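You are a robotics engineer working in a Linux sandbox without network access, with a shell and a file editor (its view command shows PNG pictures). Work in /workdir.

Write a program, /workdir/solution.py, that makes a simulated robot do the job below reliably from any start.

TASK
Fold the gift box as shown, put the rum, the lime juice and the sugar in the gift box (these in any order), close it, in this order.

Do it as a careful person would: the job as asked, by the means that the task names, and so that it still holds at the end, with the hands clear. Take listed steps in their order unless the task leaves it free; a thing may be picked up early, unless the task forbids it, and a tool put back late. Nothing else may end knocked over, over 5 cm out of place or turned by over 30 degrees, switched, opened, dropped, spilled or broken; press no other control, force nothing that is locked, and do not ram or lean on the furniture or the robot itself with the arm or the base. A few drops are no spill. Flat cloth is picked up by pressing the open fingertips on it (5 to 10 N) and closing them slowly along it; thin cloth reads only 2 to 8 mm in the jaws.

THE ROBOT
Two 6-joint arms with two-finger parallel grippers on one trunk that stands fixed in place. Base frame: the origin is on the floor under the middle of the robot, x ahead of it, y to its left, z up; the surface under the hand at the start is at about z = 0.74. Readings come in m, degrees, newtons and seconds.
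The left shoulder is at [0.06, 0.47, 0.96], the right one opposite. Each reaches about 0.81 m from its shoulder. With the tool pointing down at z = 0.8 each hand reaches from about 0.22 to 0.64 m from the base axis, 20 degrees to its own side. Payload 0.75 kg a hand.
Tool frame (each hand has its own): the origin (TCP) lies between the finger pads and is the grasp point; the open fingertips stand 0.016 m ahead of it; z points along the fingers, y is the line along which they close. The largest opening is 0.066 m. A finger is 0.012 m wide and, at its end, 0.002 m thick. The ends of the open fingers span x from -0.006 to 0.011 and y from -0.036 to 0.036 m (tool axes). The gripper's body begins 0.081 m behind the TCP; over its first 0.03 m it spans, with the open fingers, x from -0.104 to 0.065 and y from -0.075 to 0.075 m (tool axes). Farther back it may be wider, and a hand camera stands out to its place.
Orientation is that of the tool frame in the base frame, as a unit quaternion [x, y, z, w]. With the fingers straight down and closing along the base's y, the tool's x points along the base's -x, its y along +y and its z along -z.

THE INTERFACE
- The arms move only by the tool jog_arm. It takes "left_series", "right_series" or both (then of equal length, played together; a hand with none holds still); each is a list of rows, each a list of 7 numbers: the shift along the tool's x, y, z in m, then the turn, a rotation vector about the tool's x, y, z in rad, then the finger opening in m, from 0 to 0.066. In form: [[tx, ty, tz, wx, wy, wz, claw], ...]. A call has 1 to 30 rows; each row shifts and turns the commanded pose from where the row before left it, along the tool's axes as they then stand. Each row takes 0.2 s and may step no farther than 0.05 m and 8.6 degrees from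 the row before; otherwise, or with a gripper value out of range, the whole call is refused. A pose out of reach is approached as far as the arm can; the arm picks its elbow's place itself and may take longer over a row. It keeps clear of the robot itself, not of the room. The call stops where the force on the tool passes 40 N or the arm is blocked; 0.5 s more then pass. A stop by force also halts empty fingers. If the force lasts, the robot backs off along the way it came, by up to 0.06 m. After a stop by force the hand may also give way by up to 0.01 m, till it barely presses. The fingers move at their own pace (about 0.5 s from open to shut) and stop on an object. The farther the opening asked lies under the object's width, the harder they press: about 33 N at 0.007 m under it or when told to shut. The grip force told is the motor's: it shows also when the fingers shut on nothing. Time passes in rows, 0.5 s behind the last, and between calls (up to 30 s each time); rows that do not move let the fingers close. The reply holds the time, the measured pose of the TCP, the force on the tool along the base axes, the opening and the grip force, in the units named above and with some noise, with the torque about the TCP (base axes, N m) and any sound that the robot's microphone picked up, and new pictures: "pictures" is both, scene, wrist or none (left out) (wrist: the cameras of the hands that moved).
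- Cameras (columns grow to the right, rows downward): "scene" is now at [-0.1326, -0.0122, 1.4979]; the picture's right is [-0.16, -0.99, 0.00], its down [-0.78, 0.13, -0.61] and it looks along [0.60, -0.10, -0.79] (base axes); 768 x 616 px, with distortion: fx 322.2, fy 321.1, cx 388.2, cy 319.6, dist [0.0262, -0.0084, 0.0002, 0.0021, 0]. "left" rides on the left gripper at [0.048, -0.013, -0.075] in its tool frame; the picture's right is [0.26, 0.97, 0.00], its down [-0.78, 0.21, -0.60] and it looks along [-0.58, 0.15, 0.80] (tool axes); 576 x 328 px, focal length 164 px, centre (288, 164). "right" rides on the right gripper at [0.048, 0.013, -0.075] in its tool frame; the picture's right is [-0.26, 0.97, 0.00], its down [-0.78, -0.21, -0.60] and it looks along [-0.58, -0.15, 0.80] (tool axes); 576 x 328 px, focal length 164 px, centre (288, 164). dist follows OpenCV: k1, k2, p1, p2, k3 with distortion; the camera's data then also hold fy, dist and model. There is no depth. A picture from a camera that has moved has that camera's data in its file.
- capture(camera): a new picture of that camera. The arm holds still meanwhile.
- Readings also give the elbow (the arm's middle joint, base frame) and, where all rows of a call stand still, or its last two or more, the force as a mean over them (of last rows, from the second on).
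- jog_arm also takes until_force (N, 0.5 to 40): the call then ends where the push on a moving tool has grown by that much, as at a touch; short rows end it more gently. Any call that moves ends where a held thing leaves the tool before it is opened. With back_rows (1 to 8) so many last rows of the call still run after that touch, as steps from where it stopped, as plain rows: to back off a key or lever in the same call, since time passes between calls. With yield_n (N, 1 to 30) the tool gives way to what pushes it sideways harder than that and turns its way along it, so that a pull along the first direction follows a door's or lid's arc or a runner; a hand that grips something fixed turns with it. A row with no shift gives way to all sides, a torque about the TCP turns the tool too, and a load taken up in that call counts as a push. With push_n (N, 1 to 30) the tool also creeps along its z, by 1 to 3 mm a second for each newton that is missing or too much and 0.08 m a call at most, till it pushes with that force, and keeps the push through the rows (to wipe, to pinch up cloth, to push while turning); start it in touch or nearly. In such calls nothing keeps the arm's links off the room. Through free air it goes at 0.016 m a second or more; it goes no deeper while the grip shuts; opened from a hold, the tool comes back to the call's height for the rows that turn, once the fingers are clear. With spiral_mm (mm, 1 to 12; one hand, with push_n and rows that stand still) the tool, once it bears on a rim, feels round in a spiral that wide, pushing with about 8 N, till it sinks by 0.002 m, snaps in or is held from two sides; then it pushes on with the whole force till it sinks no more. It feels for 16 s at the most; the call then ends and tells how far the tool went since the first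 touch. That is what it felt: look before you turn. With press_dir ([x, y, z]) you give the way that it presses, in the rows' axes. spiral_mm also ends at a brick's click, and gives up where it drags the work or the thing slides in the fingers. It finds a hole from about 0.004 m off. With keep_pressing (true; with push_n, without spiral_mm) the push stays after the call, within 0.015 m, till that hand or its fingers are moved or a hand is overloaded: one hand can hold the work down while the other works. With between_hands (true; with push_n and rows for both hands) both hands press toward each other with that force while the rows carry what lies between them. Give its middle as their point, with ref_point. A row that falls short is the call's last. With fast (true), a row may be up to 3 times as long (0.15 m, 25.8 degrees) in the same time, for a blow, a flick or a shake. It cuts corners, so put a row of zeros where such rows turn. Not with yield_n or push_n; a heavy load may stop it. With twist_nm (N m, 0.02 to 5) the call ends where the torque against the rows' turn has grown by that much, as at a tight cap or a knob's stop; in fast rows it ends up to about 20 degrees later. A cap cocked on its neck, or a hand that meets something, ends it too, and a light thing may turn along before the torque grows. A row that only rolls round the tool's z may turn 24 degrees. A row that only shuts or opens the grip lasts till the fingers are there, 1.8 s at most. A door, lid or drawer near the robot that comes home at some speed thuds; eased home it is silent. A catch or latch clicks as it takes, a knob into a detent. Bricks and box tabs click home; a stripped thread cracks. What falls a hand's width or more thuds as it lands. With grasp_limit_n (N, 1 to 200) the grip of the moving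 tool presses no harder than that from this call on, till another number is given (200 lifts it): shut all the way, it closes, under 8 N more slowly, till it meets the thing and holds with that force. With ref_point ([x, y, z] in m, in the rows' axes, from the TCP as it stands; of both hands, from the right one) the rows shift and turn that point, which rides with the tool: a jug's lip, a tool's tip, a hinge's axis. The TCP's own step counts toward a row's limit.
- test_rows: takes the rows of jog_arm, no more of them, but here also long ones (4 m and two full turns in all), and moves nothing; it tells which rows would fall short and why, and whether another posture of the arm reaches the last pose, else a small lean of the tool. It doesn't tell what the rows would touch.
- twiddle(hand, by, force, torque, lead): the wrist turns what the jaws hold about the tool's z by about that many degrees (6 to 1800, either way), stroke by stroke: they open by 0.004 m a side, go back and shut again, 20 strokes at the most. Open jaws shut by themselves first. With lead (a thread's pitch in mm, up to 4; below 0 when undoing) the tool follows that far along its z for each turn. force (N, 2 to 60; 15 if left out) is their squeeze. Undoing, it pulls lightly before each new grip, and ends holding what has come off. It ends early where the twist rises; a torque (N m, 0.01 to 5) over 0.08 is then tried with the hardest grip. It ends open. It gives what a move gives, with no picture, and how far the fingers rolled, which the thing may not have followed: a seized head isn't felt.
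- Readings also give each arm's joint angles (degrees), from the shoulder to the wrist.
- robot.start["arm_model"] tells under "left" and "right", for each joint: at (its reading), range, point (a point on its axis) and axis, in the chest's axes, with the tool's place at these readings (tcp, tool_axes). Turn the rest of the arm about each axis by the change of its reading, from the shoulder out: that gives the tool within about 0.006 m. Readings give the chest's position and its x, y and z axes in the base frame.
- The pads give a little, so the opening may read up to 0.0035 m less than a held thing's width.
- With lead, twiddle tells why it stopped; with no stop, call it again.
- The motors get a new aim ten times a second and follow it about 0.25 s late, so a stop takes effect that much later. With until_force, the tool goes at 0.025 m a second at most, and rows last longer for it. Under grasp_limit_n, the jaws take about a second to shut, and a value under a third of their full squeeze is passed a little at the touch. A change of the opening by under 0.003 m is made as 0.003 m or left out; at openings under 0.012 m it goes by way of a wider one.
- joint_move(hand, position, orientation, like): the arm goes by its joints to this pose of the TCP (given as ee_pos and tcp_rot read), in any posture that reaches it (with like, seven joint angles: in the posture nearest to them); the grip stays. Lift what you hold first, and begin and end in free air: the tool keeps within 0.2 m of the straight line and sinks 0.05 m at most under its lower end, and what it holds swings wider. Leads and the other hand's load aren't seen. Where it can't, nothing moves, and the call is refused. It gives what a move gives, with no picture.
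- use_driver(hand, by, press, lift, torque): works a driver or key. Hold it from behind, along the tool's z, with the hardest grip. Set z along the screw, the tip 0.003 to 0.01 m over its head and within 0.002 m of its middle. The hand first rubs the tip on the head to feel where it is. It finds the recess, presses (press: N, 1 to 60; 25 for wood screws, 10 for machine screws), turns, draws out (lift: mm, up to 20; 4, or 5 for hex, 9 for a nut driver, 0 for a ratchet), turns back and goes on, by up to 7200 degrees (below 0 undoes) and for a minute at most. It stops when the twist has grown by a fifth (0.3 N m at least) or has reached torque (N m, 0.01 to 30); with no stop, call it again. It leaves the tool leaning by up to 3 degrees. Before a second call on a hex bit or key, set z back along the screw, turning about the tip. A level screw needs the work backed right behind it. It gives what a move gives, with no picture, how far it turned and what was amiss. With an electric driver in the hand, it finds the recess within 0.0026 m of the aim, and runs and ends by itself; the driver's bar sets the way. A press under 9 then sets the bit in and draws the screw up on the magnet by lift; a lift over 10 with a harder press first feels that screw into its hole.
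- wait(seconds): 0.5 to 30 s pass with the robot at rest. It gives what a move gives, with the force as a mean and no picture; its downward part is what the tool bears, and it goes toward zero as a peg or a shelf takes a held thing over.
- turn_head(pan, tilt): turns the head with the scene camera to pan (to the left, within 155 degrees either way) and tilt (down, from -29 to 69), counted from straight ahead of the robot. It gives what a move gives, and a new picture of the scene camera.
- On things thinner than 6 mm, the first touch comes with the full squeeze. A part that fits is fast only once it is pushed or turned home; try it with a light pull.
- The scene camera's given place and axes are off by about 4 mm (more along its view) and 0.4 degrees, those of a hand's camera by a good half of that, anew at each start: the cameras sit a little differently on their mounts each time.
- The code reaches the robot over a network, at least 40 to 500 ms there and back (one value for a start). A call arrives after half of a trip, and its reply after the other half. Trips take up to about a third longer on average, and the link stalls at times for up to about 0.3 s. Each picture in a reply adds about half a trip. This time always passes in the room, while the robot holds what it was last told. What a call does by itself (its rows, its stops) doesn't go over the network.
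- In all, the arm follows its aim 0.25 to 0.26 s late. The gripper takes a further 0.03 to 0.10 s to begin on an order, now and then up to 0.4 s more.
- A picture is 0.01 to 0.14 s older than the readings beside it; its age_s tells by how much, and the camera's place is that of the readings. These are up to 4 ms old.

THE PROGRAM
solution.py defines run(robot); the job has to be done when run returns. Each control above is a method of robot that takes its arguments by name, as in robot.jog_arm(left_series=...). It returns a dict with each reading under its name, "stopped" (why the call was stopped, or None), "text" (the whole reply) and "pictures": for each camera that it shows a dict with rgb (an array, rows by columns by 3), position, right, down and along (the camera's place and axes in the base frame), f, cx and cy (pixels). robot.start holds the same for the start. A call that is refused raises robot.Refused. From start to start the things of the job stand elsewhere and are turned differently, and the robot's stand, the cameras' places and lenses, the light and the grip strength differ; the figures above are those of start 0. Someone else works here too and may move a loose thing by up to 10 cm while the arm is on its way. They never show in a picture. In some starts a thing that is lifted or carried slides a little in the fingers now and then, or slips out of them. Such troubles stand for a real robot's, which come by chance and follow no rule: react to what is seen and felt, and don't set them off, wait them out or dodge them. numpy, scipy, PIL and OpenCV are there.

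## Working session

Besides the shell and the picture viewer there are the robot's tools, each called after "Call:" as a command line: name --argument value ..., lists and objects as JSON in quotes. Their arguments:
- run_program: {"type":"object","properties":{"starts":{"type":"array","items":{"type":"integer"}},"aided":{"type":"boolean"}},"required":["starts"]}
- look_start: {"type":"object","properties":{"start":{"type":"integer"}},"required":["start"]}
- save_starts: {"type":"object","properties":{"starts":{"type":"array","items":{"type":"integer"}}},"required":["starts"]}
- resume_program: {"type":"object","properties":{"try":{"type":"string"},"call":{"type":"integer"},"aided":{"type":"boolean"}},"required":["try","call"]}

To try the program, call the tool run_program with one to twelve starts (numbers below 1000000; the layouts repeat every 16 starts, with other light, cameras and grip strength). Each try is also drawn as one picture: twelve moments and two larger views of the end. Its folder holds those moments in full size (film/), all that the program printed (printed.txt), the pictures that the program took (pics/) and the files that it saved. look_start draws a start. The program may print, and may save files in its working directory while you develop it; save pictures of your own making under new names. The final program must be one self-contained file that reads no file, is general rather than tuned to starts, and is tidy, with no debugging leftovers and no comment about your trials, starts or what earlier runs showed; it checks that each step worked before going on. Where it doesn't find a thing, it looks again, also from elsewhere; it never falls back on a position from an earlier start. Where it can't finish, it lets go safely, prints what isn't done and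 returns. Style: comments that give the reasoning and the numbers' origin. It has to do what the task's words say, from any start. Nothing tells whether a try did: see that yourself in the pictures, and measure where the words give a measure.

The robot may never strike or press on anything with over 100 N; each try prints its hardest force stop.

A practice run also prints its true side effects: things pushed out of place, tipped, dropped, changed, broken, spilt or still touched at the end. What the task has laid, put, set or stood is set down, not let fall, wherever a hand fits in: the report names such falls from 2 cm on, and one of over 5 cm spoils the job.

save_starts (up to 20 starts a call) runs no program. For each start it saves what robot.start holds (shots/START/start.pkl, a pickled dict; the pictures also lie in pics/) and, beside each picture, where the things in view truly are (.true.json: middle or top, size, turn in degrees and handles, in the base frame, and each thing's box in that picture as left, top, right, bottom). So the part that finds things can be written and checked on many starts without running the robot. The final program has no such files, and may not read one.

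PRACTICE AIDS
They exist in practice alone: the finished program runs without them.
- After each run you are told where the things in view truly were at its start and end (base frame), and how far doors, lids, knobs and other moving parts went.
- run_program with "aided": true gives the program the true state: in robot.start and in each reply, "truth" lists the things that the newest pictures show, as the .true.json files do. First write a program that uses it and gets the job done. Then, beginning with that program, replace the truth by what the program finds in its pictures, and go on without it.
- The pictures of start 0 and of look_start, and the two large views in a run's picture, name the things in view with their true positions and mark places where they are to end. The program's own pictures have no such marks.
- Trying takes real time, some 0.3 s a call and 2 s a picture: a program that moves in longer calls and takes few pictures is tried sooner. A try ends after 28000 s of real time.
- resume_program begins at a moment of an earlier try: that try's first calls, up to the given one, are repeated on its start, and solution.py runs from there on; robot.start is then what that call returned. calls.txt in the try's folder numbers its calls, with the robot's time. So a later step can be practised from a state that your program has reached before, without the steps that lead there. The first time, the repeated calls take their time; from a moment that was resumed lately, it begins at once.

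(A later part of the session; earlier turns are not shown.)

```bash
cd /workdir; cat dev/job.py
```

```text
U, V, UP = np.eye(3)
OWN = {"left": 1, "right": -1}


def spin(axis, degrees):
    return turn(np.asarray(axis, float) * np.radians(degrees))


def tool(lean_u, lean_v, az):
    """Orientation with the wrist leaning by these degrees toward +u and +v; the fingers close toward azimuth az."""
    z = -unit([np.tan(np.radians(lean_u)), np.tan(np.radians(lean_v)), 1])
    y = np.array([np.cos(np.radians(az)), np.sin(np.radians(az)), 0])
    y = unit(y - z * (y @ z))
    return np.c_[np.cross(y, z), y, z]


def astride(out, side, roll, lean):
    """Orientation that closes across a crease: finger `side` is the outer one, the wrist is rolled outward by
    `roll` and leans along the crease (toward UP x out) by `lean` degrees."""
    y = side * out
    return spin(np.cross(UP, out), roll) @ spin(out, -lean) @ np.c_[np.cross(y, -UP), y, -UP]


def heel(rot):
    """From the middle of a fingertip to its lower corner (mm)."""
    return rot[:, 0] * np.clip(2.5 - 100 * rot[2, 0], -6, 11)


def radial(out, degrees, r, off=0.0):
    """The point r along a panel that is folded up by this angle, and off its middle plane on the outer side."""
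    c, s = np.cos(np.radians(degrees)), np.sin(np.radians(degrees))
    return out * (r * c + off * s) + UP * (r * s - off * c)


class Job:
    def __init__(self, robot):
        self.body = Body(robot)
        self.arms = self.body.arms
        self.eye = Tracker(self.body)

    def at(self, place, rot):
        """Pose for a place (mm) and an orientation in the box's axes."""
        return self.eye.box @ frame(rot, np.array(place, float) / 1000)

    def where(self, hand):
        return apply(inverse(self.eye.box), self.arms[hand].pose[:3, 3]) * 1000

    def force(self, force):
        return self.eye.box[:3, :3] @ np.asarray(force, float)

    def rise(self, hand, height):
        pose = self.arms[hand].aim
        if pose[2, 3] < TABLE + height / 1000:
            self.body.move(hand, [frame(pose[:3, :3], [*pose[:2, 3], TABLE + height / 1000])], 0.015)

    def park(self, hand):
        self.rise(hand, 110)
        self.body.swing(hand, frame(tool(0, 0, 90), [0.33, OWN[hand] * 0.42, TABLE + 0.22]))

    def calibrate(self, hand):
        s = OWN[hand]
        for x, y, z, lean_u, lean_v, az in ((300, 130, 150, 15, 0, 50), (340, 220, 120, 0, 0, 0), (350, 100, 110, 0, 30, 0),
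                                            (400, 130, 110, -25, 10, 80), (430, 180, 100, 0, 10, 20), (330, 40, 100, -10, 35, -20)):
            self.body.swing(hand, frame(tool(lean_u, s * lean_v, 90 + s * (az - 90)), [x / 1000, s * y / 1000, TABLE + z / 1000]))
            self.eye.look(hand, tries=6)
        self.park(hand)

    def over(self, hand, place, rot, opening, height=85):
        """Brings the hand over a place, above everything that stands."""
        self.rise(hand, height)
        self.body.swing(hand, self.at([*place[:2], height], rot), opening / 1000)

    def look(self, hand):
        self.eye.loosen()
        return self.eye.look(hand, tries=3)

    def settle(self, hand, pose, within=0.0012):
        """Corrects for where the joints' friction left the hand."""
        arm = self.arms[hand]
        self.body.move(hand, [pose], 0.008)
        for _ in range(2):
            miss = pose[:3, 3] - arm.pose[:3, 3]
            if np.linalg.norm(miss[:2]) < within:
                break
            self.body.move(hand, [frame(pos=miss * [0.8, 0.8, 0]) @ arm.aim] * 2)

    def hold(self, hand, u, v, lean_u=-10, lean_v=30, force=10):
        """Pins the board down with the shut fingers."""
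        rot = tool(lean_u, OWN[hand] * lean_v, 90)
        place = np.array([u, v, 3.0]) - heel(rot)
        self.over(hand, place, rot, 0)
        self.body.move(hand, [self.at(place + 10 * UP, rot)], 0.012)
        self.body.move(hand, [self.at(place, rot)], 0.003, push=-3 * UP)
        self.body.press(hand, -force * UP)
        note('hold', self.where(hand) - place, self.arms[hand].force)

    def slide(self, goal, spots, force=5):
        """Drags the blank to the goal pose with a fingertip of each hand."""
        for hand, spot in spots.items():
            self.hold(hand, *spot, lean_u=0, lean_v=15, force=force)
        start, tips = self.eye.box, {h: self.arms[h].aim for h in spots}
        n = int(np.clip(max(gap(start, goal)[0] / 0.006, gap(start, goal)[1] / 1.5), 4, 30))
        shifts = [blend(start, goal, s) @ inverse(start) for s in np.linspace(0, 1, n + 1)[1:]]
        self.body.together({h: [m @ tip for m in shifts] for h, tip in tips.items()}, -force * UP)
        note('slid', *[1000 * (self.arms[h].pose - self.arms[h].aim)[:3, 3] for h in spots])
        self.eye.place(goal)
        self.eye.loosen(0.01, 0.04)
        for hand in spots:
            self.rise(hand, 90)

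    def pinch(self, hand, crease, out, width, side, squeeze, upto, lean=0.0, down=10, hover=0.5):
        arm, body = self.arms[hand], self.body
        crease = np.array(crease, float)
        opening = min(66, width + 13)
        level = np.degrees(np.arcsin((3 - hover) / opening))
        middle = crease + out * (width + 2.5 - opening / 2)
        skew, trim = spin(UP, lean * side), 0.0
        rot = lambda roll: spin(np.cross(UP, out), level + trim + roll) @ skew @ astride(out, side, 0, lean)
        self.over(hand, middle, rot(0), opening, 75)
        body.move(hand, [self.at(middle + 18 * out + 32 * UP, rot(0))], 0.012, grasp_limit_n=200)
        self.look(hand)
        body.move(hand, [self.at(middle + 24 * UP, rot(0))], 0.008)
        self.settle(hand, self.at(middle + 9 * UP, rot(0)))
        body.move(hand, [frame(pos=[0, 0, TABLE + 0.002 - arm.aim[2, 3]]) @ arm.aim], 0.003, push=-3 * UP)
        for _ in range(4):
            body.move(hand, [self.at(self.where(hand), rot(0))] * 2, push=-down * UP)
            body.press(hand, -down * UP, 1)
            miss = level + np.degrees(np.arcsin(side * arm.pose[2, 1]))
            note('set', self.where(hand) - middle, miss)
            if abs(miss) < 0.25:
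                break
            trim += miss
        body.grip(hand, 0, 8, grasp_limit_n=squeeze)
        half = arm.width * 500
        note('pinch', self.where(hand) - middle, 2 * half)
        if 2 * half < width - 4:
            body.grip(hand, OPEN, 2, grasp_limit_n=200)
            raise Stop("slipped")
        pivot = self.where(hand) - half * out
        arc = lambda angles: [self.at(pivot + radial(out, t, half), rot(-t)) for t in angles]
        for angles in np.array_split(np.arange(2, upto + 1, 2), 2):
            body.trace(hand, arc(angles), [-UP * (down + squeeze * np.sin(np.radians(t))) for t in angles])
            note('rolled', arm.width * 1000, arm.force)
        snap(body, '   held', hand)
        body.grip(hand, OPEN, 2, grasp_limit_n=200)
        body.move(hand, [self.at(pivot + radial(out, upto, half) + 15 * radial(out, upto + 70, 1), rot(-upto))], 0.004)
        self.back_up(hand, 70)

    def back_up(self, hand, height):
        """Rises and rights the hand, which a leaning arm at full stretch needs to stay in reach."""
        pose = self.arms[hand].aim
        upright = turn(0.4 * np.cross(pose[:3, 2], -UP)) @ pose[:3, :3]
        self.body.move(hand, [frame(upright, [*pose[:2, 3], TABLE + height / 1000])], 0.012)

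    def sweep(self, hand, crease, out, width, side, start, upto, roll=15, lean=0.0, end_roll=0, dwell=2.0):
        """Folds a panel that already stands a little off the table with the inner face of the outer finger."""
        body, crease = self.body, np.array([*crease, 1.5])
        depth = np.clip((radial(out, start, width, 1.5)[2] - 2) / np.cos(np.radians(roll)), 6, 15)

        def pose(angle, shift=np.zeros(3)):
            rho = np.interp(angle, [50, 130], [roll, end_roll])
            rot = astride(out, side, rho, lean)
            inset = np.interp(angle, [start, 70], [depth, 11])
            tip = radial(out, angle, width, 1.5) - inset * radial(out, max(angle, 90 - rho), 1)
            return self.at(crease + tip + shift - heel(rot) - 33 * side * rot[:, 1], rot)

        def push(angle):
            return self.force(radial(out, angle + 90, 1.2 + angle / 40) - out * np.interp(angle, [35, 70], [3, 0]))

        first = inverse(self.eye.box) @ pose(start, 10 * out)
        self.over(hand, first[:3, 3] * 1000, first[:3, :3], 66, 90)
        body.move(hand, [pose(start, 10 * out + 30 * UP)], 0.012)
        self.look(hand)
        body.move(hand, [pose(start, 10 * out), pose(start, 2 * out)], 0.005)
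        note('sweep', 1000 * (self.arms[hand].pose - pose(start, 2 * out))[:3, 3])
        body.move(hand, [pose(start)] * 3, push=push(start))
        for part in np.array_split(np.arange(start, upto + 1, 3)[1:], 2):
            body.trace(hand, [pose(a) for a in part], [push(a) for a in part])
            snap(body, '   at %.0f' % part[-1], hand)
        for _ in range(int(np.ceil(dwell / 30))):
            body.robot.wait(seconds=min(dwell, 30))
        snap(body, "   end", hand)
        back = np.linspace(upto, 70, 12)[1:]
        body.move(hand, [pose(a) for a in back])
        self.rise(hand, 85)

    def tuck_ear(self, hand, su, sv, side, upto=150, lean=(0, 0), radius=36, depth=12):
        """Takes an ear of a standing side by its faces and swings it inward."""
        body, wall = self.body, ("far" if su > 0 else "near") + " side"
        ear = wall[:-4] + ("front ear" if sv > 0 else "back ear")

        def pose(stand, angle, rise=0):
            panel = folded(np.eye(4), {wall: stand, ear: angle})[ear]
            spot = apply(panel, np.array([su * (143.5 - depth), sv * (93.1 + radius), 1.5]) / 1000) * 1000
            return self.at(spot + rise * UP, tool(*lean, np.degrees(np.arctan2(side * panel[1, 2], side * panel[0, 2]))))

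        now = lambda: (self.eye.angles[wall], self.eye.angles[ear])
        first = inverse(self.eye.box) @ pose(*now())
        self.over(hand, first[:3, 3] * 1000, first[:3, :3], 50, 85)
        self.look(hand)
        stand, start = now()
        body.move(hand, [pose(stand, start, 25), pose(stand, start)], 0.01, opening=0.035)
        body.grip(hand, 0, 6, grasp_limit_n=6)
        note('ear', self.arms[hand].width * 1000, 1000 * (self.arms[hand].pose - pose(stand, start))[:3, 3])
        leaning = min(stand, 80)
        body.move(hand, [pose(leaning, a) for a in np.arange(start, 50, 5)])
        snap(body, '   mid', hand)
        body.move(hand, [pose(np.interp(a, [50, 110], [leaning, min(stand, 86)]), a) for a in np.arange(50, upto + 1, 5)])
        snap(body, '   end', hand)
        body.move(hand, [pose(min(stand, 88), a) for a in np.arange(upto, 79, -5)])
        body.grip(hand, 0.025, 3, grasp_limit_n=200)
        self.rise(hand, 85)

    def take_side(self, hand, su, v, side, lean, depth=16):
        """Grips a standing side by its faces from above and stands it upright."""
        wall, rot = ("far" if su > 0 else "near") + " side", astride(su * U, side, 0, lean)

        def pose(stand, rise=0):
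            return self.at(np.array([su * 91.5, v, 1.5]) + radial(su * U, stand, 53.2 - depth) - rise * rot[:, 2], rot)

        first = inverse(self.eye.box) @ pose(self.eye.angles[wall], 45)
        self.over(hand, first[:3, 3] * 1000, rot, 50, 85)
        self.look(hand)
        self.body.move(hand, [pose(self.eye.angles[wall], 30), pose(self.eye.angles[wall])], 0.01, opening=0.035)
        self.body.grip(hand, 0, 6, grasp_limit_n=200)
        self.body.move(hand, [pose(90)] * 2)
        note('side', self.arms[hand].width * 1000, 1000 * (self.arms[hand].pose - pose(90))[:3, 3])
        return pose(90)

    def front_pose(self, v, z, roll, opening=0.0):
        """The inner finger's tip is at (v, z)."""
        rot = astride(V, 1, roll, 0)
        return self.at(np.array([-10, v, z]) + rot[:, 1] * opening / 2, rot)

    def under_front(self):
        body, hand, pose = self.body, "left", self.front_pose
        self.over(hand, (-10, 228), astride(V, 1, 35, 0), 0, 85)
        body.move(hand, [pose(228, 35, 35)], 0.012)
        self.look(hand)
        body.move(hand, [pose(222, 4, 35)], 0.008)
        held = self.take_side("right", -1, -15, -1, 22)
        body.move("right", [frame(pos=[0, 0, 0.03]) @ held], 0.006)
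        body.move(hand, [pose(212, 3, 35), pose(203, 6, 35)], 0.003)
        body.move("right", [held], 0.005)
        body.press("right", -8 * UP)
        snap(body, '   down', hand)

    def roll_front(self):
        body, hand, pose = self.body, "left", self.front_pose
        roll = lambda a: np.interp(a, [50, 90], [35, 22])
        tip = lambda a: np.array([0, 96.7, 1.5]) + radial(V, a, 111, 4) - np.interp(a, [10, 60, 90], [8, 13, 20]) * radial(V, max(a, 72), 1)
        for part in np.array_split(np.arange(10, 91, 2.5), 3):
            body.move(hand, [pose(*tip(a)[1:], roll(a)) for a in part], push=self.force(-2 * V))
        path = [(84, 92, 22, 0), (70, 86, 22, 20), (60, 74, 22, 48), (56, 60, 22, 48), (58, 47, 18, 44), (64, 35, 10, 36), (73, 24, 4, 27), (80, 18, 0, 20)]
        for v, z, roll, opening in path:
            try:
                body.move(hand, [pose(v, z, roll, opening)], 0.004, opening=opening / 1000)
            except Stop as e:
                note(e)

    def take_front(self):
        """The left hand grips the double front wall."""
        rot = astride(V, 1, 0, 0)
        self.over("left", (0, 93.3), rot, 40, 85)
        self.look("left")
        self.body.move("left", [self.at([0, 93.3, 14], rot)], 0.01)
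        self.body.grip("left", 0, 5, grasp_limit_n=200)
        note('front', self.arms["left"].width * 1000, self.where("left"))

    def carry(self, goal):
        grip = inverse(self.eye.box) @ self.arms["left"].aim
        self.body.move("left", [goal @ grip], 0.01)
        self.eye.place(self.arms["left"].pose @ inverse(grip))

    def on(self, panel, spot, rot, **angles):
        """Pose that rides on a panel, given in the flat blank's coordinates (mm), for these changed angles."""
        angles = {**self.eye.angles, **{name.replace("_", " "): a for name, a in angles.items()}}
        return folded(self.eye.box, angles)[panel] @ frame(rot, np.array(spot, float) / 1000)

    def fold_wing(self, su, upto=115, tilt=0, dwell=2):
        body, hand, wing = self.body, "right", ("far" if su > 0 else "near") + " wing"
        rot = spin(UP, su * tilt) @ np.c_[-U, UP, V]
        pose = lambda a, back=0: self.on(wing, [su * 121, -304 - back, 1.5], rot, **{wing: a})
        body.swing(hand, pose(self.eye.angles[wing], 90), 0.05)
        self.eye.loosen(0.002, 0.01)
        self.eye.look(hand, tries=3)
        start = self.eye.angles[wing]
        body.move(hand, [pose(start)], 0.012)
        body.grip(hand, 0, 4, grasp_limit_n=200)
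        note('wing', self.arms[hand].width * 1000)
        body.move(hand, [pose(a) for a in np.arange(start, upto + 1, 5)])
        body.robot.wait(seconds=dwell)
        snap(body, '   rolled', hand)
        rest = 0.55 * (upto - 12)
        body.move(hand, [pose(a) for a in np.arange(upto, rest, -6)])
        body.grip(hand, 0.03, 2)
        body.move(hand, [pose(rest, 90)], 0.015)
        snap(body, '   free', hand)

    def flap_pose(self, back_wall, lid, flap, back=0):
        return self.on("flap", [0, -358 - back, 1.5], np.c_[-U, UP, V], back_wall=back_wall, lid=lid, flap=flap)

    def take_flap(self):
        body, hand = self.body, "right"
        now = lambda: np.array([self.eye.angles.get(name, 0) for name in ("back wall", "lid", "flap")])
        body.swing(hand, self.flap_pose(*now(), 55), 0.05)
        self.eye.loosen(0.002, 0.01)
        self.eye.look(hand, tries=3)
        body.move(hand, [self.flap_pose(*now())], 0.012)
        body.grip(hand, 0, 4, grasp_limit_n=200)
        note('flap', self.arms[hand].width * 1000)
        return now()

    def lead_flap(self, *stations):
        for a, b in zip(stations, stations[1:]):
            steps = np.linspace(a, b, int(np.abs(np.subtract(a, b)).max() / 3) + 2)[1:]
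            self.body.move("right", [self.flap_pose(*step) for step in steps])
            snap(self.body, '   led %s %s' % (b, self.arms["right"].force), "right")

    def fold_flap(self, upto=110, dwell=20):
        body, hand = self.body, "right"
        self.lead_flap(self.take_flap(), (0, 30, 50), (0, 2, upto), (0, 2, 85))
        # The outer finger stays on the flap while the inner one lifts away.
        crease = np.array([0, -332.6, 1.5])
        rot = astride(-V, -1, 3, 0)

        def swept(angle, opening):
            tip = crease + radial(-V, angle, 44 - 11, 1.5)
            return self.at(tip + opening / 2 * rot[:, 1], rot)

        body.move(hand, [swept(88, 3)], 0.004)
        body.move(hand, [swept(92, 66)], 0.011, opening=OPEN)
        snap(body, '   open', hand)
        push = lambda a: self.force(radial(-V, a + 90, 1.2 + a / 40))
        angles = np.arange(92, 178, 3)
        body.trace(hand, [swept(a, 66) for a in angles], [push(a) for a in angles])
        snap(body, '   flat', hand)
        body.robot.wait(seconds=dwell)
        body.move(hand, [swept(a, 66) for a in np.arange(175, 89, -8)])
        self.rise(hand, 160)
        snap(body, '   free', hand)

    def flatten_ear(self, su, dwell=5):
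        """Pushes a back ear on till it lies against its side."""
        body, hand, rot = self.body, "right", astride(-V, -1, 30, 0)

        def pose(angle, rise=0):
            along = np.array([-su * np.sin(np.radians(angle)), -np.cos(np.radians(angle)), 0])
            centre = np.array([su * 91.5, -93.1, 53 + rise]) + 42 * along - 10 * su * np.cross(along, UP)
            return self.at(centre + 15 * rot[:, 2] - 2.5 * rot[:, 0], rot)

        self.over(hand, (inverse(self.eye.box) @ pose(50))[:3, 3] * 1000, rot, 0, 85)
        self.look(hand)
        body.move(hand, [pose(50)], 0.01)
        angles = np.arange(55, 176, 5)
        body.trace(hand, [pose(a) for a in angles], [self.force([su * np.clip((a - 150) / 10, 0, 1), 0, 0]) for a in angles])
        body.robot.wait(seconds=dwell)
        snap(body, '   flat %s' % self.arms[hand].force, hand)
        body.move(hand, [pose(a) for a in np.arange(175, 69, -10)] + [pose(70, 45)])
        snap(body, '   free', hand)

    def brace(self):
        """The left fingertips stand against the front wall from outside."""
        rot = tool(0, 50, 0)
        rot = rot if rot[2, 0] < 0 else rot @ spin(UP, 180)
        place = np.array([0, 98.2, 42]) + 6 * rot[:, 0]
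        self.over("left", place + 25 * V, rot, 66, 90)
        self.look("left")
        self.body.move("left", [self.at(place + 10 * V, rot), self.at(place, rot)], 0.008)


    def tipped(self, degrees):
        """Change of the box's pose when it is tipped forward about its front edge."""
        edge = self.at([0, 98.2, 0], np.eye(3))
        return edge @ frame(spin(U, -degrees)) @ inverse(edge)

    def behind(self, tip, roll=45, opening=0):
        """The lower fingertip is at this place, with the wrist leaning back."""
        rot = astride(-V, -1, roll, 0)
        return self.at(np.array(tip) + opening / 2 * rot[:, 1] - 2.5 * rot[:, 0], rot)

    def under_lid(self, length, angle):
        tip = np.array([0, -149.6, 1.5]) + radial(-V, angle, length, 3) - 25 * radial(-V, max(angle, 65), 1)
        return self.behind(tip, 42)

    def lift_lid(self, length, upto):
        """Tips the box and lifts the lid's end with the right fingers; gives the tipping and the left hand's level pose."""
        body, hand = self.body, "right"
        held, start = self.arms["left"].aim, self.eye.angles["lid"] - 3
        first = lambda: frame(pos=self.force(-0.03 * V)) @ self.tipped(8) @ self.under_lid(length, start)
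        self.rise(hand, 110)
        body.swing(hand, frame(pos=0.07 * UP) @ first(), 0)
        self.eye.loosen(0.002, 0.02)
        self.eye.look(hand, tries=3)
        tipped = self.tipped(8)
        body.move("left", [tipped @ held], 0.02)
        body.move(hand, [first(), tipped @ self.under_lid(length, start)], 0.01)
        snap(body, '   under', hand)
        body.move(hand, [tipped @ self.under_lid(length, a) for a in np.arange(start, upto + 1, 2.5)])
        snap(body, '   up', hand)
        return tipped, held

    def raise_lid(self, upto=120):
        body = self.body
        tipped, held = self.lift_lid(227, upto)
        body.robot.wait(seconds=10)
        body.move("right", [tipped @ self.under_lid(227, a) for a in np.arange(upto, 35, -5)])
        body.move("right", [frame(pos=self.force([0, -0.05, 0.02])) @ self.arms["right"].aim])
        body.move("left", [held] * 3)

    def at_back_wall(self, angle, roll=45, shift=np.zeros(3)):
        inset = np.interp(angle, [45, 90], [24, 14])
        tip = np.array([0, -96.7, 1.5]) + radial(-V, angle, 52.9, 3) - inset * radial(-V, max(angle, 107 - roll), 1)
        return self.behind(tip + shift, roll)

    def push_back_wall(self, angles, change=np.eye(4)):
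        forces = [self.force(radial(-V, a + 90, 1 + a / 30) + np.interp(a, [30, 70], [3, 0]) * V) for a in angles]
        self.body.trace("right", [change @ self.at_back_wall(a) for a in angles], forces)
        snap(self.body, '   wall %d %s' % (angles[-1], self.arms["right"].force), "right")

    def raise_back_wall(self):
        body, hand = self.body, "right"
        tipped, held = self.lift_lid(183, 92)
        body.move(hand, [tipped @ self.behind([0, v, z], 50) for v, z in ((-148, 140), (-152, 40))], 0.012)
        snap(body, '   slid', hand)
        body.move(hand, [tipped @ self.at_back_wall(0, shift=s * V) for s in (-22, 2)], 0.006)
        snap(body, '   under', hand)
        for part in np.array_split(np.arange(0, 93, 2.5), 4):
            self.push_back_wall(part, tipped)
        body.robot.wait(seconds=20)
        body.move(hand, [tipped @ self.at_back_wall(a) for a in np.arange(90, 19, -6)] + [tipped @ self.behind([0, -260, 40])])
        body.move("left", [held] * 3)
```

Call:
resume_program --try "062_start9" --call 309 --aided true

```text
start 9: the program ran to its end; ended at 811 s after 83 calls; force stops 0; side effects: kit box front is still touched; kit box inner is still touched; picture: runs/066_start9/film.png
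truly, at the start (base frame, m): gift box middle [0.406, 0.096, 0.741], turned 180.0 degrees; rum middle [0.667, 0.404, 0.751], turned 123.0 degrees; gift box inside top [0.405, 0.094, 0.743], turned 180.0 degrees; lime juice middle [0.609, -0.444, 0.75], turned 69.0 degrees; sugar middle [0.325, -0.393, 0.751], turned -136.0 degrees; gift box front wall middle [0.406, 0.219, 0.741], turned to -0.0 degrees (shut 90.0, open 0.0); gift box wall top middle [0.407, 0.249, 0.741], turned to -0.0 degrees (shut 90.0, open 0.0); gift box right front ear middle [0.288, 0.219, 0.741], turned to -0.0 degrees (shut 90.0, open 0.0); gift box inner wall middle [0.407, 0.278, 0.741], turned to -0.0 degrees (shut 90.0, open 0.0); gift box right side middle [0.287, 0.097, 0.741], turned to 0.0 degrees (shut 90.0, open 0.0); gift box left front ear middle [0.524, 0.217, 0.741], turned to -0.0 degrees (shut 90.0, open 0.0); gift box right lid wing middle [0.296, -0.148, 0.741], turned to 0.0 degrees (shut 90.0, open 0.0); gift box left side middle [0.524, 0.095, 0.741], turned to 0.0 degrees (shut 90.0, open 0.0); gift box lid middle [0.404, -0.145, 0.741], turned to 0.0 degrees (shut 90.0, open 0.0); gift box right back ear middle [0.287, -0.026, 0.741], turned to 0.0 degrees (shut 90.0, open 0.0); gift box back wall middle [0.405, -0.027, 0.741], turned to -0.0 degrees (shut 90.0, open 0.0)
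truly, at the end (base frame, m): gift box middle [0.362, 0.079, 0.741], turned -180.0 degrees; rum middle [0.667, 0.404, 0.751], turned 123.0 degrees; gift box inside top [0.362, 0.077, 0.743], turned -180.0 degrees; sugar middle [0.325, -0.393, 0.751], turned -136.0 degrees; gift box inner wall middle [0.362, 0.169, 0.769], turned to 98.3 degrees (shut 90.0, open 0.0); gift box front wall middle [0.362, 0.176, 0.768], turned to 89.8 degrees (shut 90.0, open 0.0); gift box wall top middle [0.362, 0.172, 0.795], turned to 82.2 degrees (shut 90.0, open 0.0); gift box lid middle [0.363, -0.062, 0.872], turned to 36.3 degrees (shut 90.0, open 0.0); gift box left side middle [0.454, 0.079, 0.768], turned to 88.9 degrees (shut 90.0, open 0.0); gift box right side middle [0.271, 0.079, 0.768], turned to 89.9 degrees (shut 90.0, open 0.0); gift box left lid wing middle [0.455, -0.043, 0.878], turned to 73.8 degrees (shut 90.0, open 0.0); gift box back wall middle [0.363, -0.035, 0.761], turned to 47.9 degrees (shut 90.0, open 0.0); gift box right lid wing middle [0.27, -0.043, 0.878], turned to 74.8 degrees (shut 90.0, open 0.0); gift box lid flap middle [0.363, -0.05, 0.96], turned to 103.6 degrees (shut 90.0, open 0.0); gift box left back ear middle [0.426, -0.008, 0.769], turned to 101.4 degrees (shut 90.0, open 0.0); gift box right back ear middle [0.3, -0.009, 0.768], turned to 101.2 degrees (shut 90.0, open 0.0)
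truly, parts that move: gift box front wall turns from 90 (shut) to 0 (open) degrees: -0 at the start, -0 to 90.4 on the way, 89.8 at the end; gift box wall top turns from 90 (shut) to 0 (open) degrees: -0 at the start, -0 to 83.1 on the way, 82.2 at the end; gift box right front ear turns from 90 (shut) to 0 (open) degrees: -0 at the start, -0 to 89.6 on the way, 89.6 at the end; gift box inner wall turns from 90 (shut) to 0 (open) degrees: -0 at the start, -0 to 99.7 on the way, 98.3 at the end; gift box right side turns from 90 (shut) to 0 (open) degrees: 0 at the start, 0 to 90 on the way, 89.9 at the end; gift box left front ear turns from 90 (shut) to 0 (open) degrees: -0 at the start, -0 to 89.6 on the way, 89.6 at the end; gift box right lid wing turns from 90 (shut) to 0 (open) degrees: 0 at the start, -0.4 to 138.7 on the way, 74.8 at the end; gift box left side turns from 90 (shut) to 0 (open) degrees: 0 at the start, 0 to 89 on the way, 88.9 at the end
 #310 FW90 WT82 IW99 nFE90 fBE102 nBE101 fS89 nS90 box[0.366, 0.077, 0.742] -179.0 t0
   under #316 LID-2 BW29 box[0.367, 0.082, 0.753] 180.0 t7
   up #319 FL2 LID111 BW39 box[0.366, 0.081, 0.755] 180.0 t7
 #324 LID55 BW0 box[0.364, 0.079, 0.742] -180.0 t0
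CHECKPOINT up 324
   wing 1.7
   rolled #331 FL0 fW138 box[0.365, 0.077, 0.742] -179.0 t0
   free #335 fW74 box[0.365, 0.076, 0.742] -180.0 t0
 #336 
CHECKPOINT wing1 336
   wing 1.7
   rolled #343 FL-9 nW139
   free #347 FL-1 nW75 LID52 box[0.365, 0.076, 0.742] -179.0 t0
 #348 
CHECKPOINT wing-1 348
   flap 1.7
   led (0, 30, 50) [-8.2 -6.6  2.7] #354 fFE90 FL47 LID32 box[0.366, 0.076, 0.742] -179.0 t0
   led (0, 2, 110) [ -8.  -11.8   3.1] #356 FL109 LID4 box[0.367, 0.077, 0.742] -179.0 t0
   led (0, 2, 85) [8.3 2.5 0.6] #358 FL85 box[0.366, 0.077, 0.742] -179.0 t0
   open #361 FL89 BW-2
   flat #363 FL172 LID1 box[0.366, 0.078, 0.742] -179.0 t0
   free #367 FL104 box[0.367, 0.078, 0.742] -179.0 t0
 #368 
CHECKPOINT flap 368
   under #373 LID4 BW28 box[0.364, 0.081, 0.753] 180.0 t7
   up #376 LID85 BW7 box[0.362, 0.081, 0.754] 180.0 t7
   slid #378 LID80
   under #380 LID86 BW5 box[0.364, 0.083, 0.754] 180.0 t7
   wall 22 [-1.  -8.2 -6.4] #382 LID69 BW20 box[0.363, 0.084, 0.758] 180.0 t9
   wall 47 [-1.6 -4.9 -5.8] #384 LID42 BW46 box[0.363, 0.084, 0.758] 179.0 t9
   wall 70 [-1.7 -5.2 -7. ] #386 LID40 BW63 box[0.362, 0.083, 0.76] 179.0 t10
   wall 92 [ -7.9 -12.2   2.8] #388 BW90 box[0.362, 0.083, 0.761] 179.0 t11
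 #392 LID36 BW48 box[0.362, 0.079, 0.741] -180.0 t0
CHECKPOINT open 392
```

```bash
cd /workdir; cat dev/vision.py; cat dev/dbg.py dev/dry.py dev/pick.py
```

```text
BOARD = 0.003


def mirrored(outline):
    return outline + [(-u, v) for u, v in reversed(outline)]


def blank_panels():
    """name: (parent, point of the crease, axis about which it folds up, outline), in mm."""
    panels = {
        "floor": (None, (0, 0), (1, 0), mirrored([(91.5, -96.7), (91.5, 96.7)])),
        "front wall": ("floor", (0, 96.7), (1, 0), mirrored([(91.5, 96.7), (91.5, 149.6)])),
        "wall top": ("front wall", (0, 149.6), (1, 0), mirrored([(89.5, 149.6), (89.3, 156.4)])),
        "inner wall": ("wall top", (0, 156.4), (1, 0), mirrored([(89.3, 156.4), (87, 208.4)])),
        "back wall": ("floor", (0, -96.7), (-1, 0), mirrored([(91.5, -149.6), (91.5, -96.7)])),
        "lid": ("back wall", (0, -149.6), (-1, 0), mirrored([(87.2, -332.6), (87.2, -149.6)])),
        "flap": ("lid", (0, -332.6), (-1, 0), mirrored([(71.5, -376.6), (85.5, -332.6)])),
    }
    side = [(91.5, -93.1), (144.7, -93.1), (144.7, 93.1), (91.5, 93.1)]
    ear = [(93, 93.1), (143.5, 93.1), (143.5, 135), (135, 151.5), (93, 151.5)]
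    wing = [(87.2, -330), (132.4, -312), (132.4, -207), (122, -186), (107, -167), (87.2, -154)]
    tab = [(32, 208.4), (65, 208.4), (62, 211.5), (35, 211.5)]
    for name, s in (("far", 1), ("near", -1)):
        panels[name + " side"] = ("floor", (s * 91.5, 0), (0, -s), [(s * u, v) for u, v in side])
        panels[name + " front ear"] = (name + " side", (0, 93.1), (1, 0), [(s * u, v) for u, v in ear])
        panels[name + " back ear"] = (name + " side", (0, -93.1), (-1, 0), [(s * u, -v) for u, v in ear])
        panels[name + " tab"] = ("inner wall", (0, 208.4), (1, 0), [(s * u, v) for u, v in tab])
        panels[name + " wing"] = ("lid", (s * 87.2, 0), (0, -s), [(s * u, v) for u, v in wing])
    return panels


class Panel:
    """A convex piece of board, in the coordinates of the flat blank."""

    def __init__(self, parent, crease, axis, outline):
        self.parent = parent
        self.crease = np.array([crease[0] / 1000, crease[1] / 1000, BOARD / 2])
        self.axis = np.array([*axis, 0.0])
        corners = np.c_[np.array(outline) / 1000, np.zeros(len(outline))]
        self.corners = np.vstack([corners, corners + [0, 0, BOARD]])
        normals, offsets, rim = [[0, 0, 1], [0, 0, -1]], [BOARD, 0], []
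        for a, b in zip(corners, np.roll(corners, -1, 0)):
            out = unit(np.cross(b - a, [0, 0, 1]))
            out *= np.sign(out @ (a - corners.mean(0)))
            normals.append(out)
            offsets.append(out @ a)
            n = max(1, round(np.linalg.norm(b - a) / 0.005))
            for s in (np.arange(n) + 0.5) / n:
                rim += [[a + s * (b - a) + [0, 0, z], unit(b - a), out, [0, 0, up]] for z, up in ((0, -1), (BOARD, 1))]
        self.normals, self.offsets = np.array(normals, float), np.array(offsets)
        self.rim = np.array(rim, float)

    def hit(self, origin, rays):
        """Distance along each ray to the panel; inf where it misses."""
        rate = rays @ self.normals.T
        at = (self.offsets - self.normals @ origin) / np.where(np.abs(rate) < 1e-9, 1e-9, rate)
        enter, leave = np.where(rate < 0, at, 0).max(1), np.where(rate >= 0, at, np.inf).min(1)
        return np.where(enter < leave, enter, np.inf)


PANELS = {name: Panel(*spec) for name, spec in blank_panels().items()}


def folded(pose, angles):
    """Pose of each panel, for the floor's pose and the creases' angles (degrees)."""
    poses = {"floor": pose}
    for name, panel in PANELS.items():
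        if panel.parent:
            rot = turn(panel.axis * np.radians(angles.get(name, 0.0)))
            poses[name] = poses[panel.parent] @ frame(rot, panel.crease - rot @ panel.crease)
    return poses


class View:
    """A picture with its camera."""

    def __init__(self, picture):
        u, _, vt = np.linalg.svd(np.array([picture["right"], picture["down"], picture["along"]], float).T)
        self.pose = frame(u @ vt, picture["position"])
        self.focal = np.array([picture["f"], picture.get("fy") or picture["f"]], float)
        self.centre = np.array([picture["cx"], picture["cy"]], float) - 0.5
        self.dist = np.array(picture["dist"] if picture.get("dist") is not None else np.zeros(5), float)
        self.rgb = cv2.GaussianBlur(np.asarray(picture["rgb"], np.float32), (0, 0), 0.7)
        self.size = np.array(self.rgb.shape[1::-1])

    def pixels(self, points):
        """Pixels of points given in the camera's axes."""
        x, y = points[..., 0] / points[..., 2], points[..., 1] / points[..., 2]
        k1, k2, p1, p2, k3 = self.dist
        r2 = np.minimum(x * x + y * y, 3.0)
        grow = 1 + r2 * (k1 + r2 * (k2 + r2 * k3))
        bent = [x * grow + 2 * p1 * x * y + p2 * (r2 + 2 * x * x), y * grow + p1 * (r2 + 2 * y * y) + 2 * p2 * x * y]
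        return np.stack(bent, -1) * self.focal + self.centre

    def rays(self, pixels):
        rays = np.c_[(pixels - self.centre) / self.focal, np.ones(len(pixels))]
        for _ in range(5 if self.dist.any() else 0):
            rays[:, :2] += (pixels - self.pixels(rays)) / self.focal
        return rays

    def colours(self, pixels):
        grid = pixels.reshape(len(pixels), -1, 2).astype(np.float32)
        return cv2.remap(self.rgb, grid[..., 0], grid[..., 1], cv2.INTER_LINEAR).reshape(*pixels.shape[:-1], 3)

    def inside(self, pixels, margin=1):
        return ((pixels >= margin) & (pixels <= self.size - 1 - margin)).all(-1)


def depth(poses, rays):
    """Distance to the board along rays from the origin, for panel poses in the camera's axes."""
    return np.min([PANELS[n].hit(inverse(m)[:3, 3], rays @ m[:3, :3]) for n, m in poses.items()], 0)


def silhouette(view, poses):
    """Points of the board's outline against its background: panel names, flat places, pixels, outward normals."""
    names, places, pixels, normals = [], [], [], []
    for name, m in poses.items():
        rim = PANELS[name].rim
        point, along, out, up = apply(m, rim[:, 0]), *(rim[:, i] @ m[:3, :3].T for i in (1, 2, 3))
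        # An edge is a contour where just one of its two faces looks at the camera.
        keep = ((point * out).sum(1) * (point * up).sum(1) < 0) & (point[:, 2] > 0.03)
        point, away = point[keep], np.cross(point, along)[keep]
        away *= np.sign((away * (out + up)[keep]).sum(1))[:, None]
        names += [name] * len(point)
        places.append(rim[keep, 0])
        pixels.append(view.pixels(point))
        normals.append(away[:, :2] / np.linalg.norm(away[:, :2], axis=1, keepdims=True))
    names, places, pixels, normals = np.array(names), np.vstack(places), np.vstack(pixels), np.vstack(normals)
    keep = view.inside(pixels, 4)
    for off in (1.0, 4.0):
        keep[keep] = np.isinf(depth(poses, view.rays(pixels[keep] + off * normals[keep])))
    return names[keep], places[keep], pixels[keep], normals[keep]


def find_edges(view, pixels, normals, reach):
    """How far out along each normal the board's brown gives way to the table; nan where it doesn't."""
    offs = np.arange(-reach - 4, reach + 5.0)
    path = pixels[:, None] + offs[None, :, None] * normals[:, None]
    rgb = view.colours(path)
    light, brown = rgb.sum(2) + 1, rgb[..., 0] - rgb[..., 2]
    n = 2 * reach + 1
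    before, after = (lambda a: (a[:, :n] + a[:, 1:n + 1]) / 2), (lambda a: (a[:, 7:n + 7] + a[:, 8:]) / 2)
    tint = brown / light
    seen = view.inside(path)
    good = seen[:, :n] & seen[:, 8:] & (before(tint) > 0.06) & (before(tint) - after(tint) > 0.025)
    good &= (after(light) > 0.4 * before(light)) & (before(brown) > after(brown) + 12)
    slope = np.where(good, brown[:, 3:n + 3] - brown[:, 5:n + 5], 0)
    best = (slope / (1 + (offs[4:-4] / reach) ** 2)).argmax(1)
    rows = np.arange(len(best))
    around = np.stack([brown[rows, best + 3 + k] - brown[rows, best + 5 + k] for k in (-2, -1, 0, 1, 2)], 1).clip(0) ** 2
    fine = around @ np.arange(-2, 3) / (around.sum(1) + 1e-6)
    return np.where(slope[rows, best] > 3, offs[best + 4] + fine, np.nan)


def fit(view, model, x, reaches):
    """Fits model(x) -> panel poses in the camera's axes to the outline seen; x is counted in standard deviations.

    Returns x, its covariance and how many outline points agree, of how many that nothing dark hides."""
    info, agree, total = np.eye(len(x)), 0, 0
    for reach in reaches:
        names, places, pixels, normals = silhouette(view, model(x))
        if len(names) < 8:
            return x, np.eye(len(x)), 0, 0
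        offs = find_edges(view, pixels, normals, reach)
        ok = np.isfinite(offs)
        light = np.minimum(*(view.colours(pixels + k * normals).sum(1) for k in (-3, 3)))
        total = int((ok | (light > 0.45 * np.percentile(light, 90))).sum())
        names, places, normals, goal = names[ok], places[ok], normals[ok], (pixels + offs[:, None] * normals)[ok]
        groups = {n: names == n for n in set(names)}

        def misses(x):
            poses, points = model(x), np.zeros((len(places), 3))
            for n, rows in groups.items():
                points[rows] = apply(poses[n], places[rows])
            return ((view.pixels(points) - goal) * normals).sum(1)

        miss = misses(x)
        jac = np.stack([(misses(x + d) - miss) / 1e-3 for d in np.eye(len(x)) * 1e-3], 1)
        step = np.zeros(len(x))
        for scale in np.array([1, 0.5, 0.3, 0.2, 0.2]) * max(reach, 4):
            weight = 0.3 / (1 + ((miss + jac @ step) / scale) ** 2) ** 2 / max(1.0, scale / 2) ** 2
            info = jac.T @ (jac * weight[:, None]) + np.eye(len(x))
            step = -np.linalg.solve(info, jac.T @ (weight * miss) + x)
        x = x + step
        agree = int((np.abs(miss + jac @ step) < 1.2).sum())
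    return x, np.linalg.inv(info), agree, total


def nudged(pose, x):
    """The pose shifted by x[:3] and turned about its own origin by x[3:6], in outer axes."""
    return frame(turn(x[3:6]) @ pose[:3, :3], pose[:3, 3] + x[:3])


JOINTS = {"left": slice(0, 6), "right": slice(12, 18)}
MOUNT = {"left": slice(6, 12), "right": slice(18, 24), "scene": slice(24, 30)}
BOX = slice(30, 34)


class Tracker:
    """Kalman filter over the joints' zero errors, the cameras' mounts and the box's place (x, y, z, yaw)."""

    def __init__(self, body):
        self.body = body
        hand = [np.radians(2.0)] * 6 + [0.002] * 3 + [np.radians(0.25)] * 3
        self.cov = np.diag(np.array(hand * 2 + [0.004] * 3 + [np.radians(0.4)] * 3 + [0.01, 0.01, 0.001, 0.05]) ** 2)
        self.state = np.zeros(34)
        self.state[BOX] = [0.4, 0, TABLE, 0]
        self.angles, self.unsure = {}, {}

    @staticmethod
    def box_at(state):
        return frame(turn([0, 0, state[BOX][3]]), state[BOX][:3])

    @property
    def box(self):
        return self.box_at(self.state)

    def place(self, pose):
        self.state[BOX] = [*pose[:2, 3], self.state[BOX][2], np.arctan2(pose[1, 0], pose[0, 0])]

    def loosen(self, shift=0.004, yaw=0.02):
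        self.cov[BOX, BOX] += np.diag([shift, shift, 0, yaw]) ** 2

    def camera(self, name, view, state):
        if name == "scene":
            return view.pose @ nudged(np.eye(4), state[MOUNT[name]])
        arm = self.body.arms[name]
        return arm.forward(arm.q + state[JOINTS[name]])[0] @ nudged(inverse(arm.reading) @ view.pose, state[MOUNT[name]])

    def capture(self, name):
        return View(self.body.robot.capture(camera=name)["pictures"][name])

    def look(self, name, view=None, tries=1):
        """Updates the estimate from a picture; tells whether the box was seen where it was thought to be."""
        view = view or self.capture(name)
        root, n, loose = np.linalg.cholesky(self.cov), len(self.state), list(self.unsure)
        spread = np.array([self.unsure[k] for k in loose])
        # Play in the joints makes each picture's camera pose a little its own.
        play = np.array([0.0007] * 3 + [0.003] * 3) * (0.2 if name == "scene" else 1)

        def angles(x):
            return {**self.angles, **{k: self.angles.get(k, 0) + d for k, d in zip(loose, x[n + 6:] * spread)}}

        def model(x):
            state = self.state + root @ x[:n]
            return folded(inverse(nudged(self.camera(name, view, state), x[n:n + 6] * play)) @ self.box_at(state), angles(x))

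        size, best = n + 6 + len(loose), None
        for i in range(tries + 1):
            guess = np.random.default_rng(i).normal(size=size) * (i > 1)
            found = fit(view, model, guess, [10, 6, 3, 3] if i == 0 else [30, 30, 20, 12, 6, 3, 3])
            best = found if best is None or found[2] > best[2] else best
            if best[2] > 0.85 * best[3]:
                break
        x, cov, agree, total = best
        good = agree >= 40 and agree > 0.4 * total
        self.last = (name, agree, total, round(float(np.linalg.norm(x)), 1), good)
        self.shown = (view, model(x))
        if good:
            self.angles = angles(x)
            self.seen = dict(zip(loose, spread * np.sqrt(np.diag(cov))[n + 6:]))
            self.state, self.cov = self.state + root @ x[:n], root @ cov[:n, :n] @ root.T
            for hand, arm in self.body.arms.items():
                arm.error = self.state[JOINTS[hand]].copy()
        return good

import pickle
np.set_printoptions(precision=1,suppress=True,linewidth=200)
SHORT={'front wall':'FW','wall top':'WT','inner wall':'IW','left front ear':'fFE','right front ear':'nFE','left back ear':'fBE','right back ear':'nBE','lid flap':'FL','left side':'fS','right side':'nS','left lid wing':'fW','right lid wing':'nW','lid':'LID','back wall':'BW'}
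MINE={'FW':'front wall','WT':'wall top','IW':'inner wall','fFE':'far front ear','nFE':'near front ear','fBE':'far back ear','nBE':'near back ear','FL':'flap','fS':'far side','nS':'near side','fW':'far wing','nW':'near wing','LID':'lid','BW':'back wall'}
SAID={}
class Spy:
    """counts calls, keeps the newest truth"""
    def __init__(s,robot,n=0): s._r=robot; s.start=robot.start; s.Refused=robot.Refused; s.n=n; s.T={}; s.fresh={}; s.note(robot.start)
    def note(s,reply):
        t=reply.get('truth') or []
        if isinstance(t,dict): t=t['things']
        if reply.get('pictures'):
            s.fresh={x['name']:x for x in t}
            if 'gift box back wall' not in s.fresh and 'gift box lid' in s.fresh:
                b=s.fresh.get('gift box') or s.T['gift box']; p=apply(inverse(true_box({'gift box':b})),s.fresh['gift box lid']['pivot'])*1000
                s.fresh['gift box back wall']={'now':float(np.degrees(np.arctan2(p[2]-1.5,-96.7-p[1])))}
            s.T.update(s.fresh)
    def __getattr__(s,k):
        f=getattr(s._r,k)
        def call(**kw):
            s.n+=1; r=f(**kw); s.note(r)
            for line in r['text'].splitlines():
                if any(w in line.lower() for w in ('click','thud','heard','sound','microph','crack')): print('   SOUND',s.n,line[:150],[k for k in r if line.startswith(k)])
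            return r
        return call
def true_box(T):
    b=T['gift box']; a=np.radians((b['yaw']+360)%360-180)
    return frame(turn([0,0,a]),[b['centre'][0],b['centre'][1],TABLE])
def state(T):
    b=T.get('gift box',{})
    now={s:round(T['gift box '+n]['now']) for n,s in SHORT.items() if 'gift box '+n in T}; now['box']='%s %s t%s'%(b.get('centre'),b.get('yaw'),b.get('tilt')) if b else SAID.get('box')
    new={k:v for k,v in now.items() if (SAID.get(k)!=v if k=='box' else abs(SAID.get(k,0)-v)>1)}; SAID.update(new); return ' '.join('%s%s'%kv for kv in new.items())
def truth_angles(T): return {MINE[s]:T['gift box '+n]['now'] for n,s in SHORT.items() if 'gift box '+n in T}
def snap(b,tag='',cam='scene'):
    b.robot.capture(camera=cam); print(tag,'#%d'%b.robot.n,state(b.robot.fresh))
def overlay(view,poses):
    im=view.rgb.clip(0,255).astype(np.uint8).copy()
    n,pl,px,nr=silhouette(view,poses); o=find_edges(view,px,nr,3) if len(px) else []
    for p,k in zip(px,o): cv2.circle(im,tuple((p+.5).astype(int)),1,(0,0,255) if abs(k)<1.2 else (255,0,0),-1)
    return im
def checkpoint(name,job):
    r=job.body.robot; job.body.robot=None; rep=job.body.reply; job.body.reply=None; job.eye.shown=None
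    def dump(o): return {k:v for k,v in o.__dict__.items() if k not in ('body','eye','arms','robot')}
    pickle.dump(dict(n=r.n,T=r.T,job=dump(job),eye=dump(job.eye),body=dump(job.body),arms={h:dump(a) for h,a in job.body.arms.items()}),open('ck_%s.pkl'%name,'wb'))
    job.body.robot=r; job.body.reply=rep; print('CHECKPOINT',name,r.n)
def restore(robot,blob):
    import base64,zlib
    d=pickle.loads(zlib.decompress(base64.b64decode(blob)))
    def make(c,v): o=c.__new__(c); o.__dict__.update(v); return o
    body=make(Body,d['body']); body.arms={h:make(Arm,v) for h,v in d['arms'].items()}; body.robot=Spy(robot,d['n']); body.robot.T={**d['T'],**body.robot.T}
    eye=make(Tracker,d['eye']); eye.body=body; job=make(Job,d['job']); job.body=body; job.eye=eye; job.arms=body.arms
    return job
def note(*a): print('  ',*[round(float(x),1) if isinstance(x,(float,np.floating)) else x for x in a])
_look=Tracker.look
LOOKS=[]
def spy_look(self,name,view=None,tries=1):
    view=view or self.capture(name); r=self.body.robot
    if TRUE_ANGLES: self.angles.update(truth_angles(r.T)); self.unsure={}
    rec=dict(pos=view.pose[:3,3],mean=view.rgb.mean(),n=r.n,name=name,state=self.state.copy(),cov=self.cov.copy(),angles=dict(self.angles),unsure=dict(self.unsure),T=dict(r.T),fresh=list(r.fresh),arms={h:(a.q.copy(),a.reading.copy(),a.width) for h,a in self.body.arms.items()})
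    ok=_look(self,name,view,tries); LOOKS.append(rec); pickle.dump(LOOKS,open('looks.pkl','wb'))
    d=inverse(true_box(r.T))@self.box
    if not ok or np.abs(d[:2,3]).max()>0.003: note('look',self.last,'err',d[:2,3]*1000,np.degrees(np.arctan2(d[1,0],d[0,0])))
    return ok
Tracker.look=spy_look
TRUE_ANGLES=True
"""kinematic dry run: prints reach margins and clearances of each call"""
import sys,pickle,numpy as np,io,contextlib
src=''.join(open('/workdir/dev/%s.py'%n).read() for n in ('motion','vision','job'))
exec(src)
np.set_printoptions(precision=1,suppress=True,linewidth=200)
def boxpts(x,y,z,n=4): return np.array(np.meshgrid(np.linspace(*x,n),np.linspace(*y,n),np.linspace(*z,n))).reshape(3,-1).T
HANDPTS=np.vstack([boxpts((-22,22),(-75,75),(-120,-81),6),boxpts((35,60),(-25,25),(-100,-72)),boxpts((-108,-50),(-30,30),(-135,-81)),boxpts((-28,28),(-28,28),(-230,-120),5)])/1000-[0,0,TIP]
def note(*a): pass
def snap(*a): pass
class Dry:
    def __init__(s): s.start=pickle.load(open('/workdir/shots/9/start.pkl','rb')); s.stat={}
    def wait(s,**k): pass
def dry(x=.395,y=.11,yaw=0):
    j=Job(Dry()); j.eye.place(frame(spin(UP,yaw),[x,y,0])); b=j.body; st=b.robot.stat
    def low(k,v): st[k]=min(st.get(k,9e9),v)
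    def visit(hand,q):
        arm=b.arms[hand]; arm.q=q; pose=arm.forward(q)[0]; P=apply(pose,HANDPTS)
        o=b.arms['right' if hand=='left' else 'left']; O=apply(o.pose,HANDPTS)
        from scipy.spatial import cKDTree
        low('hands',1000*cKDTree(O).query(P)[0].min()); low('table',1000*(P[:,2].min()-TABLE))
        low('plate',1000*np.maximum(P[:,0]-.175,P[:,2]-.838).min()); low('-card',-1000*(P[:,0]-.58*(P[:,2]-TABLE)).max())
        low('elbow',178-np.degrees(q[2])); low('straight',np.degrees(q[2])); low('J5',abs(np.degrees(q[4]))); low('limit',np.degrees(np.minimum(q-arm.limits[:,0],arm.limits[:,1]-q).min()))
    for h,arm in b.arms.items():
        def lead(path,forces,arm=arm,h=h):
            for q in path: visit(h,q)
            arm.goal=path[-1]; return [arm.forward(q)[0] for q in path]
        arm.lead=lead; arm.learn=lambda m:None
    def play(hand,commands,**k): b.arms[hand].command=commands[-1]; b.arms[hand].width=max(b.arms[hand].opening,0.061 if 'grasp_limit_n' in k else 0)
    b.play=play; j.eye.look=lambda *a,**k:True
    b.together=lambda paths,f:[b.trace(h,p,[f]*len(p)) for h,p in paths.items()]
    for h in HANDS: j.park(h)
    def do(name,*a,**k):
        st.clear()
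        try: getattr(j,name)(*a,**k); r=''
        except Stop as e: r=str(e)
        print('%-10s %-5s'%(name,a[0] if a and isinstance(a[0],str) else ''),' '.join('%s %.0f'%kv for kv in st.items() if kv[0]!='elbow'),r)
    j.do=do
    return j
import sys,glob,re
from PIL import Image,ImageDraw
# usage: pick.py cols run:call run:call ...   (call numbers as in calls.txt; run:all for every picture)
cols=int(sys.argv[1]); ims=[]
def table(r):
    d=glob.glob('/workdir/runs/%s*'%r.split('/')[0])[int(r.split('/')[1]) if '/' in r else 0]; pics=sorted(glob.glob(d+'/pics/*.png'),key=lambda f:int(f.split('/')[-1].split('_')[0]))
    calls=[int(re.match(r'\s*(\d+)',l).group(1)) for l in open(d+'/calls.txt') if re.match(r'\s*\d+',l) and ('capture' in l or 'turn_head' in l)]
    n=min(len(pics),len(calls)); return dict(zip(calls[-n:],pics[-n:]))
for a in sys.argv[2:]:
    r,i=a.split(':'); t=table(r)
    for c in (t if i=='all' else map(int,i.split(','))):
        f=t[c]; im=Image.open(f).convert('RGB')
        im=im.crop((150,170,620,438)).resize((576,328),Image.LANCZOS) if 'scene' in f else im.rotate(180)
        ImageDraw.Draw(im).text((3,3),'%s:%d'%(r,c),fill=(255,0,0),font_size=16); ims.append(im)
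W=Image.new('RGB',(576*cols,328*((len(ims)+cols-1)//cols)))
for k,im in enumerate(ims): W.paste(im,(576*(k%cols),328*(k//cols)))
W.save('/tmp/a.png')
```

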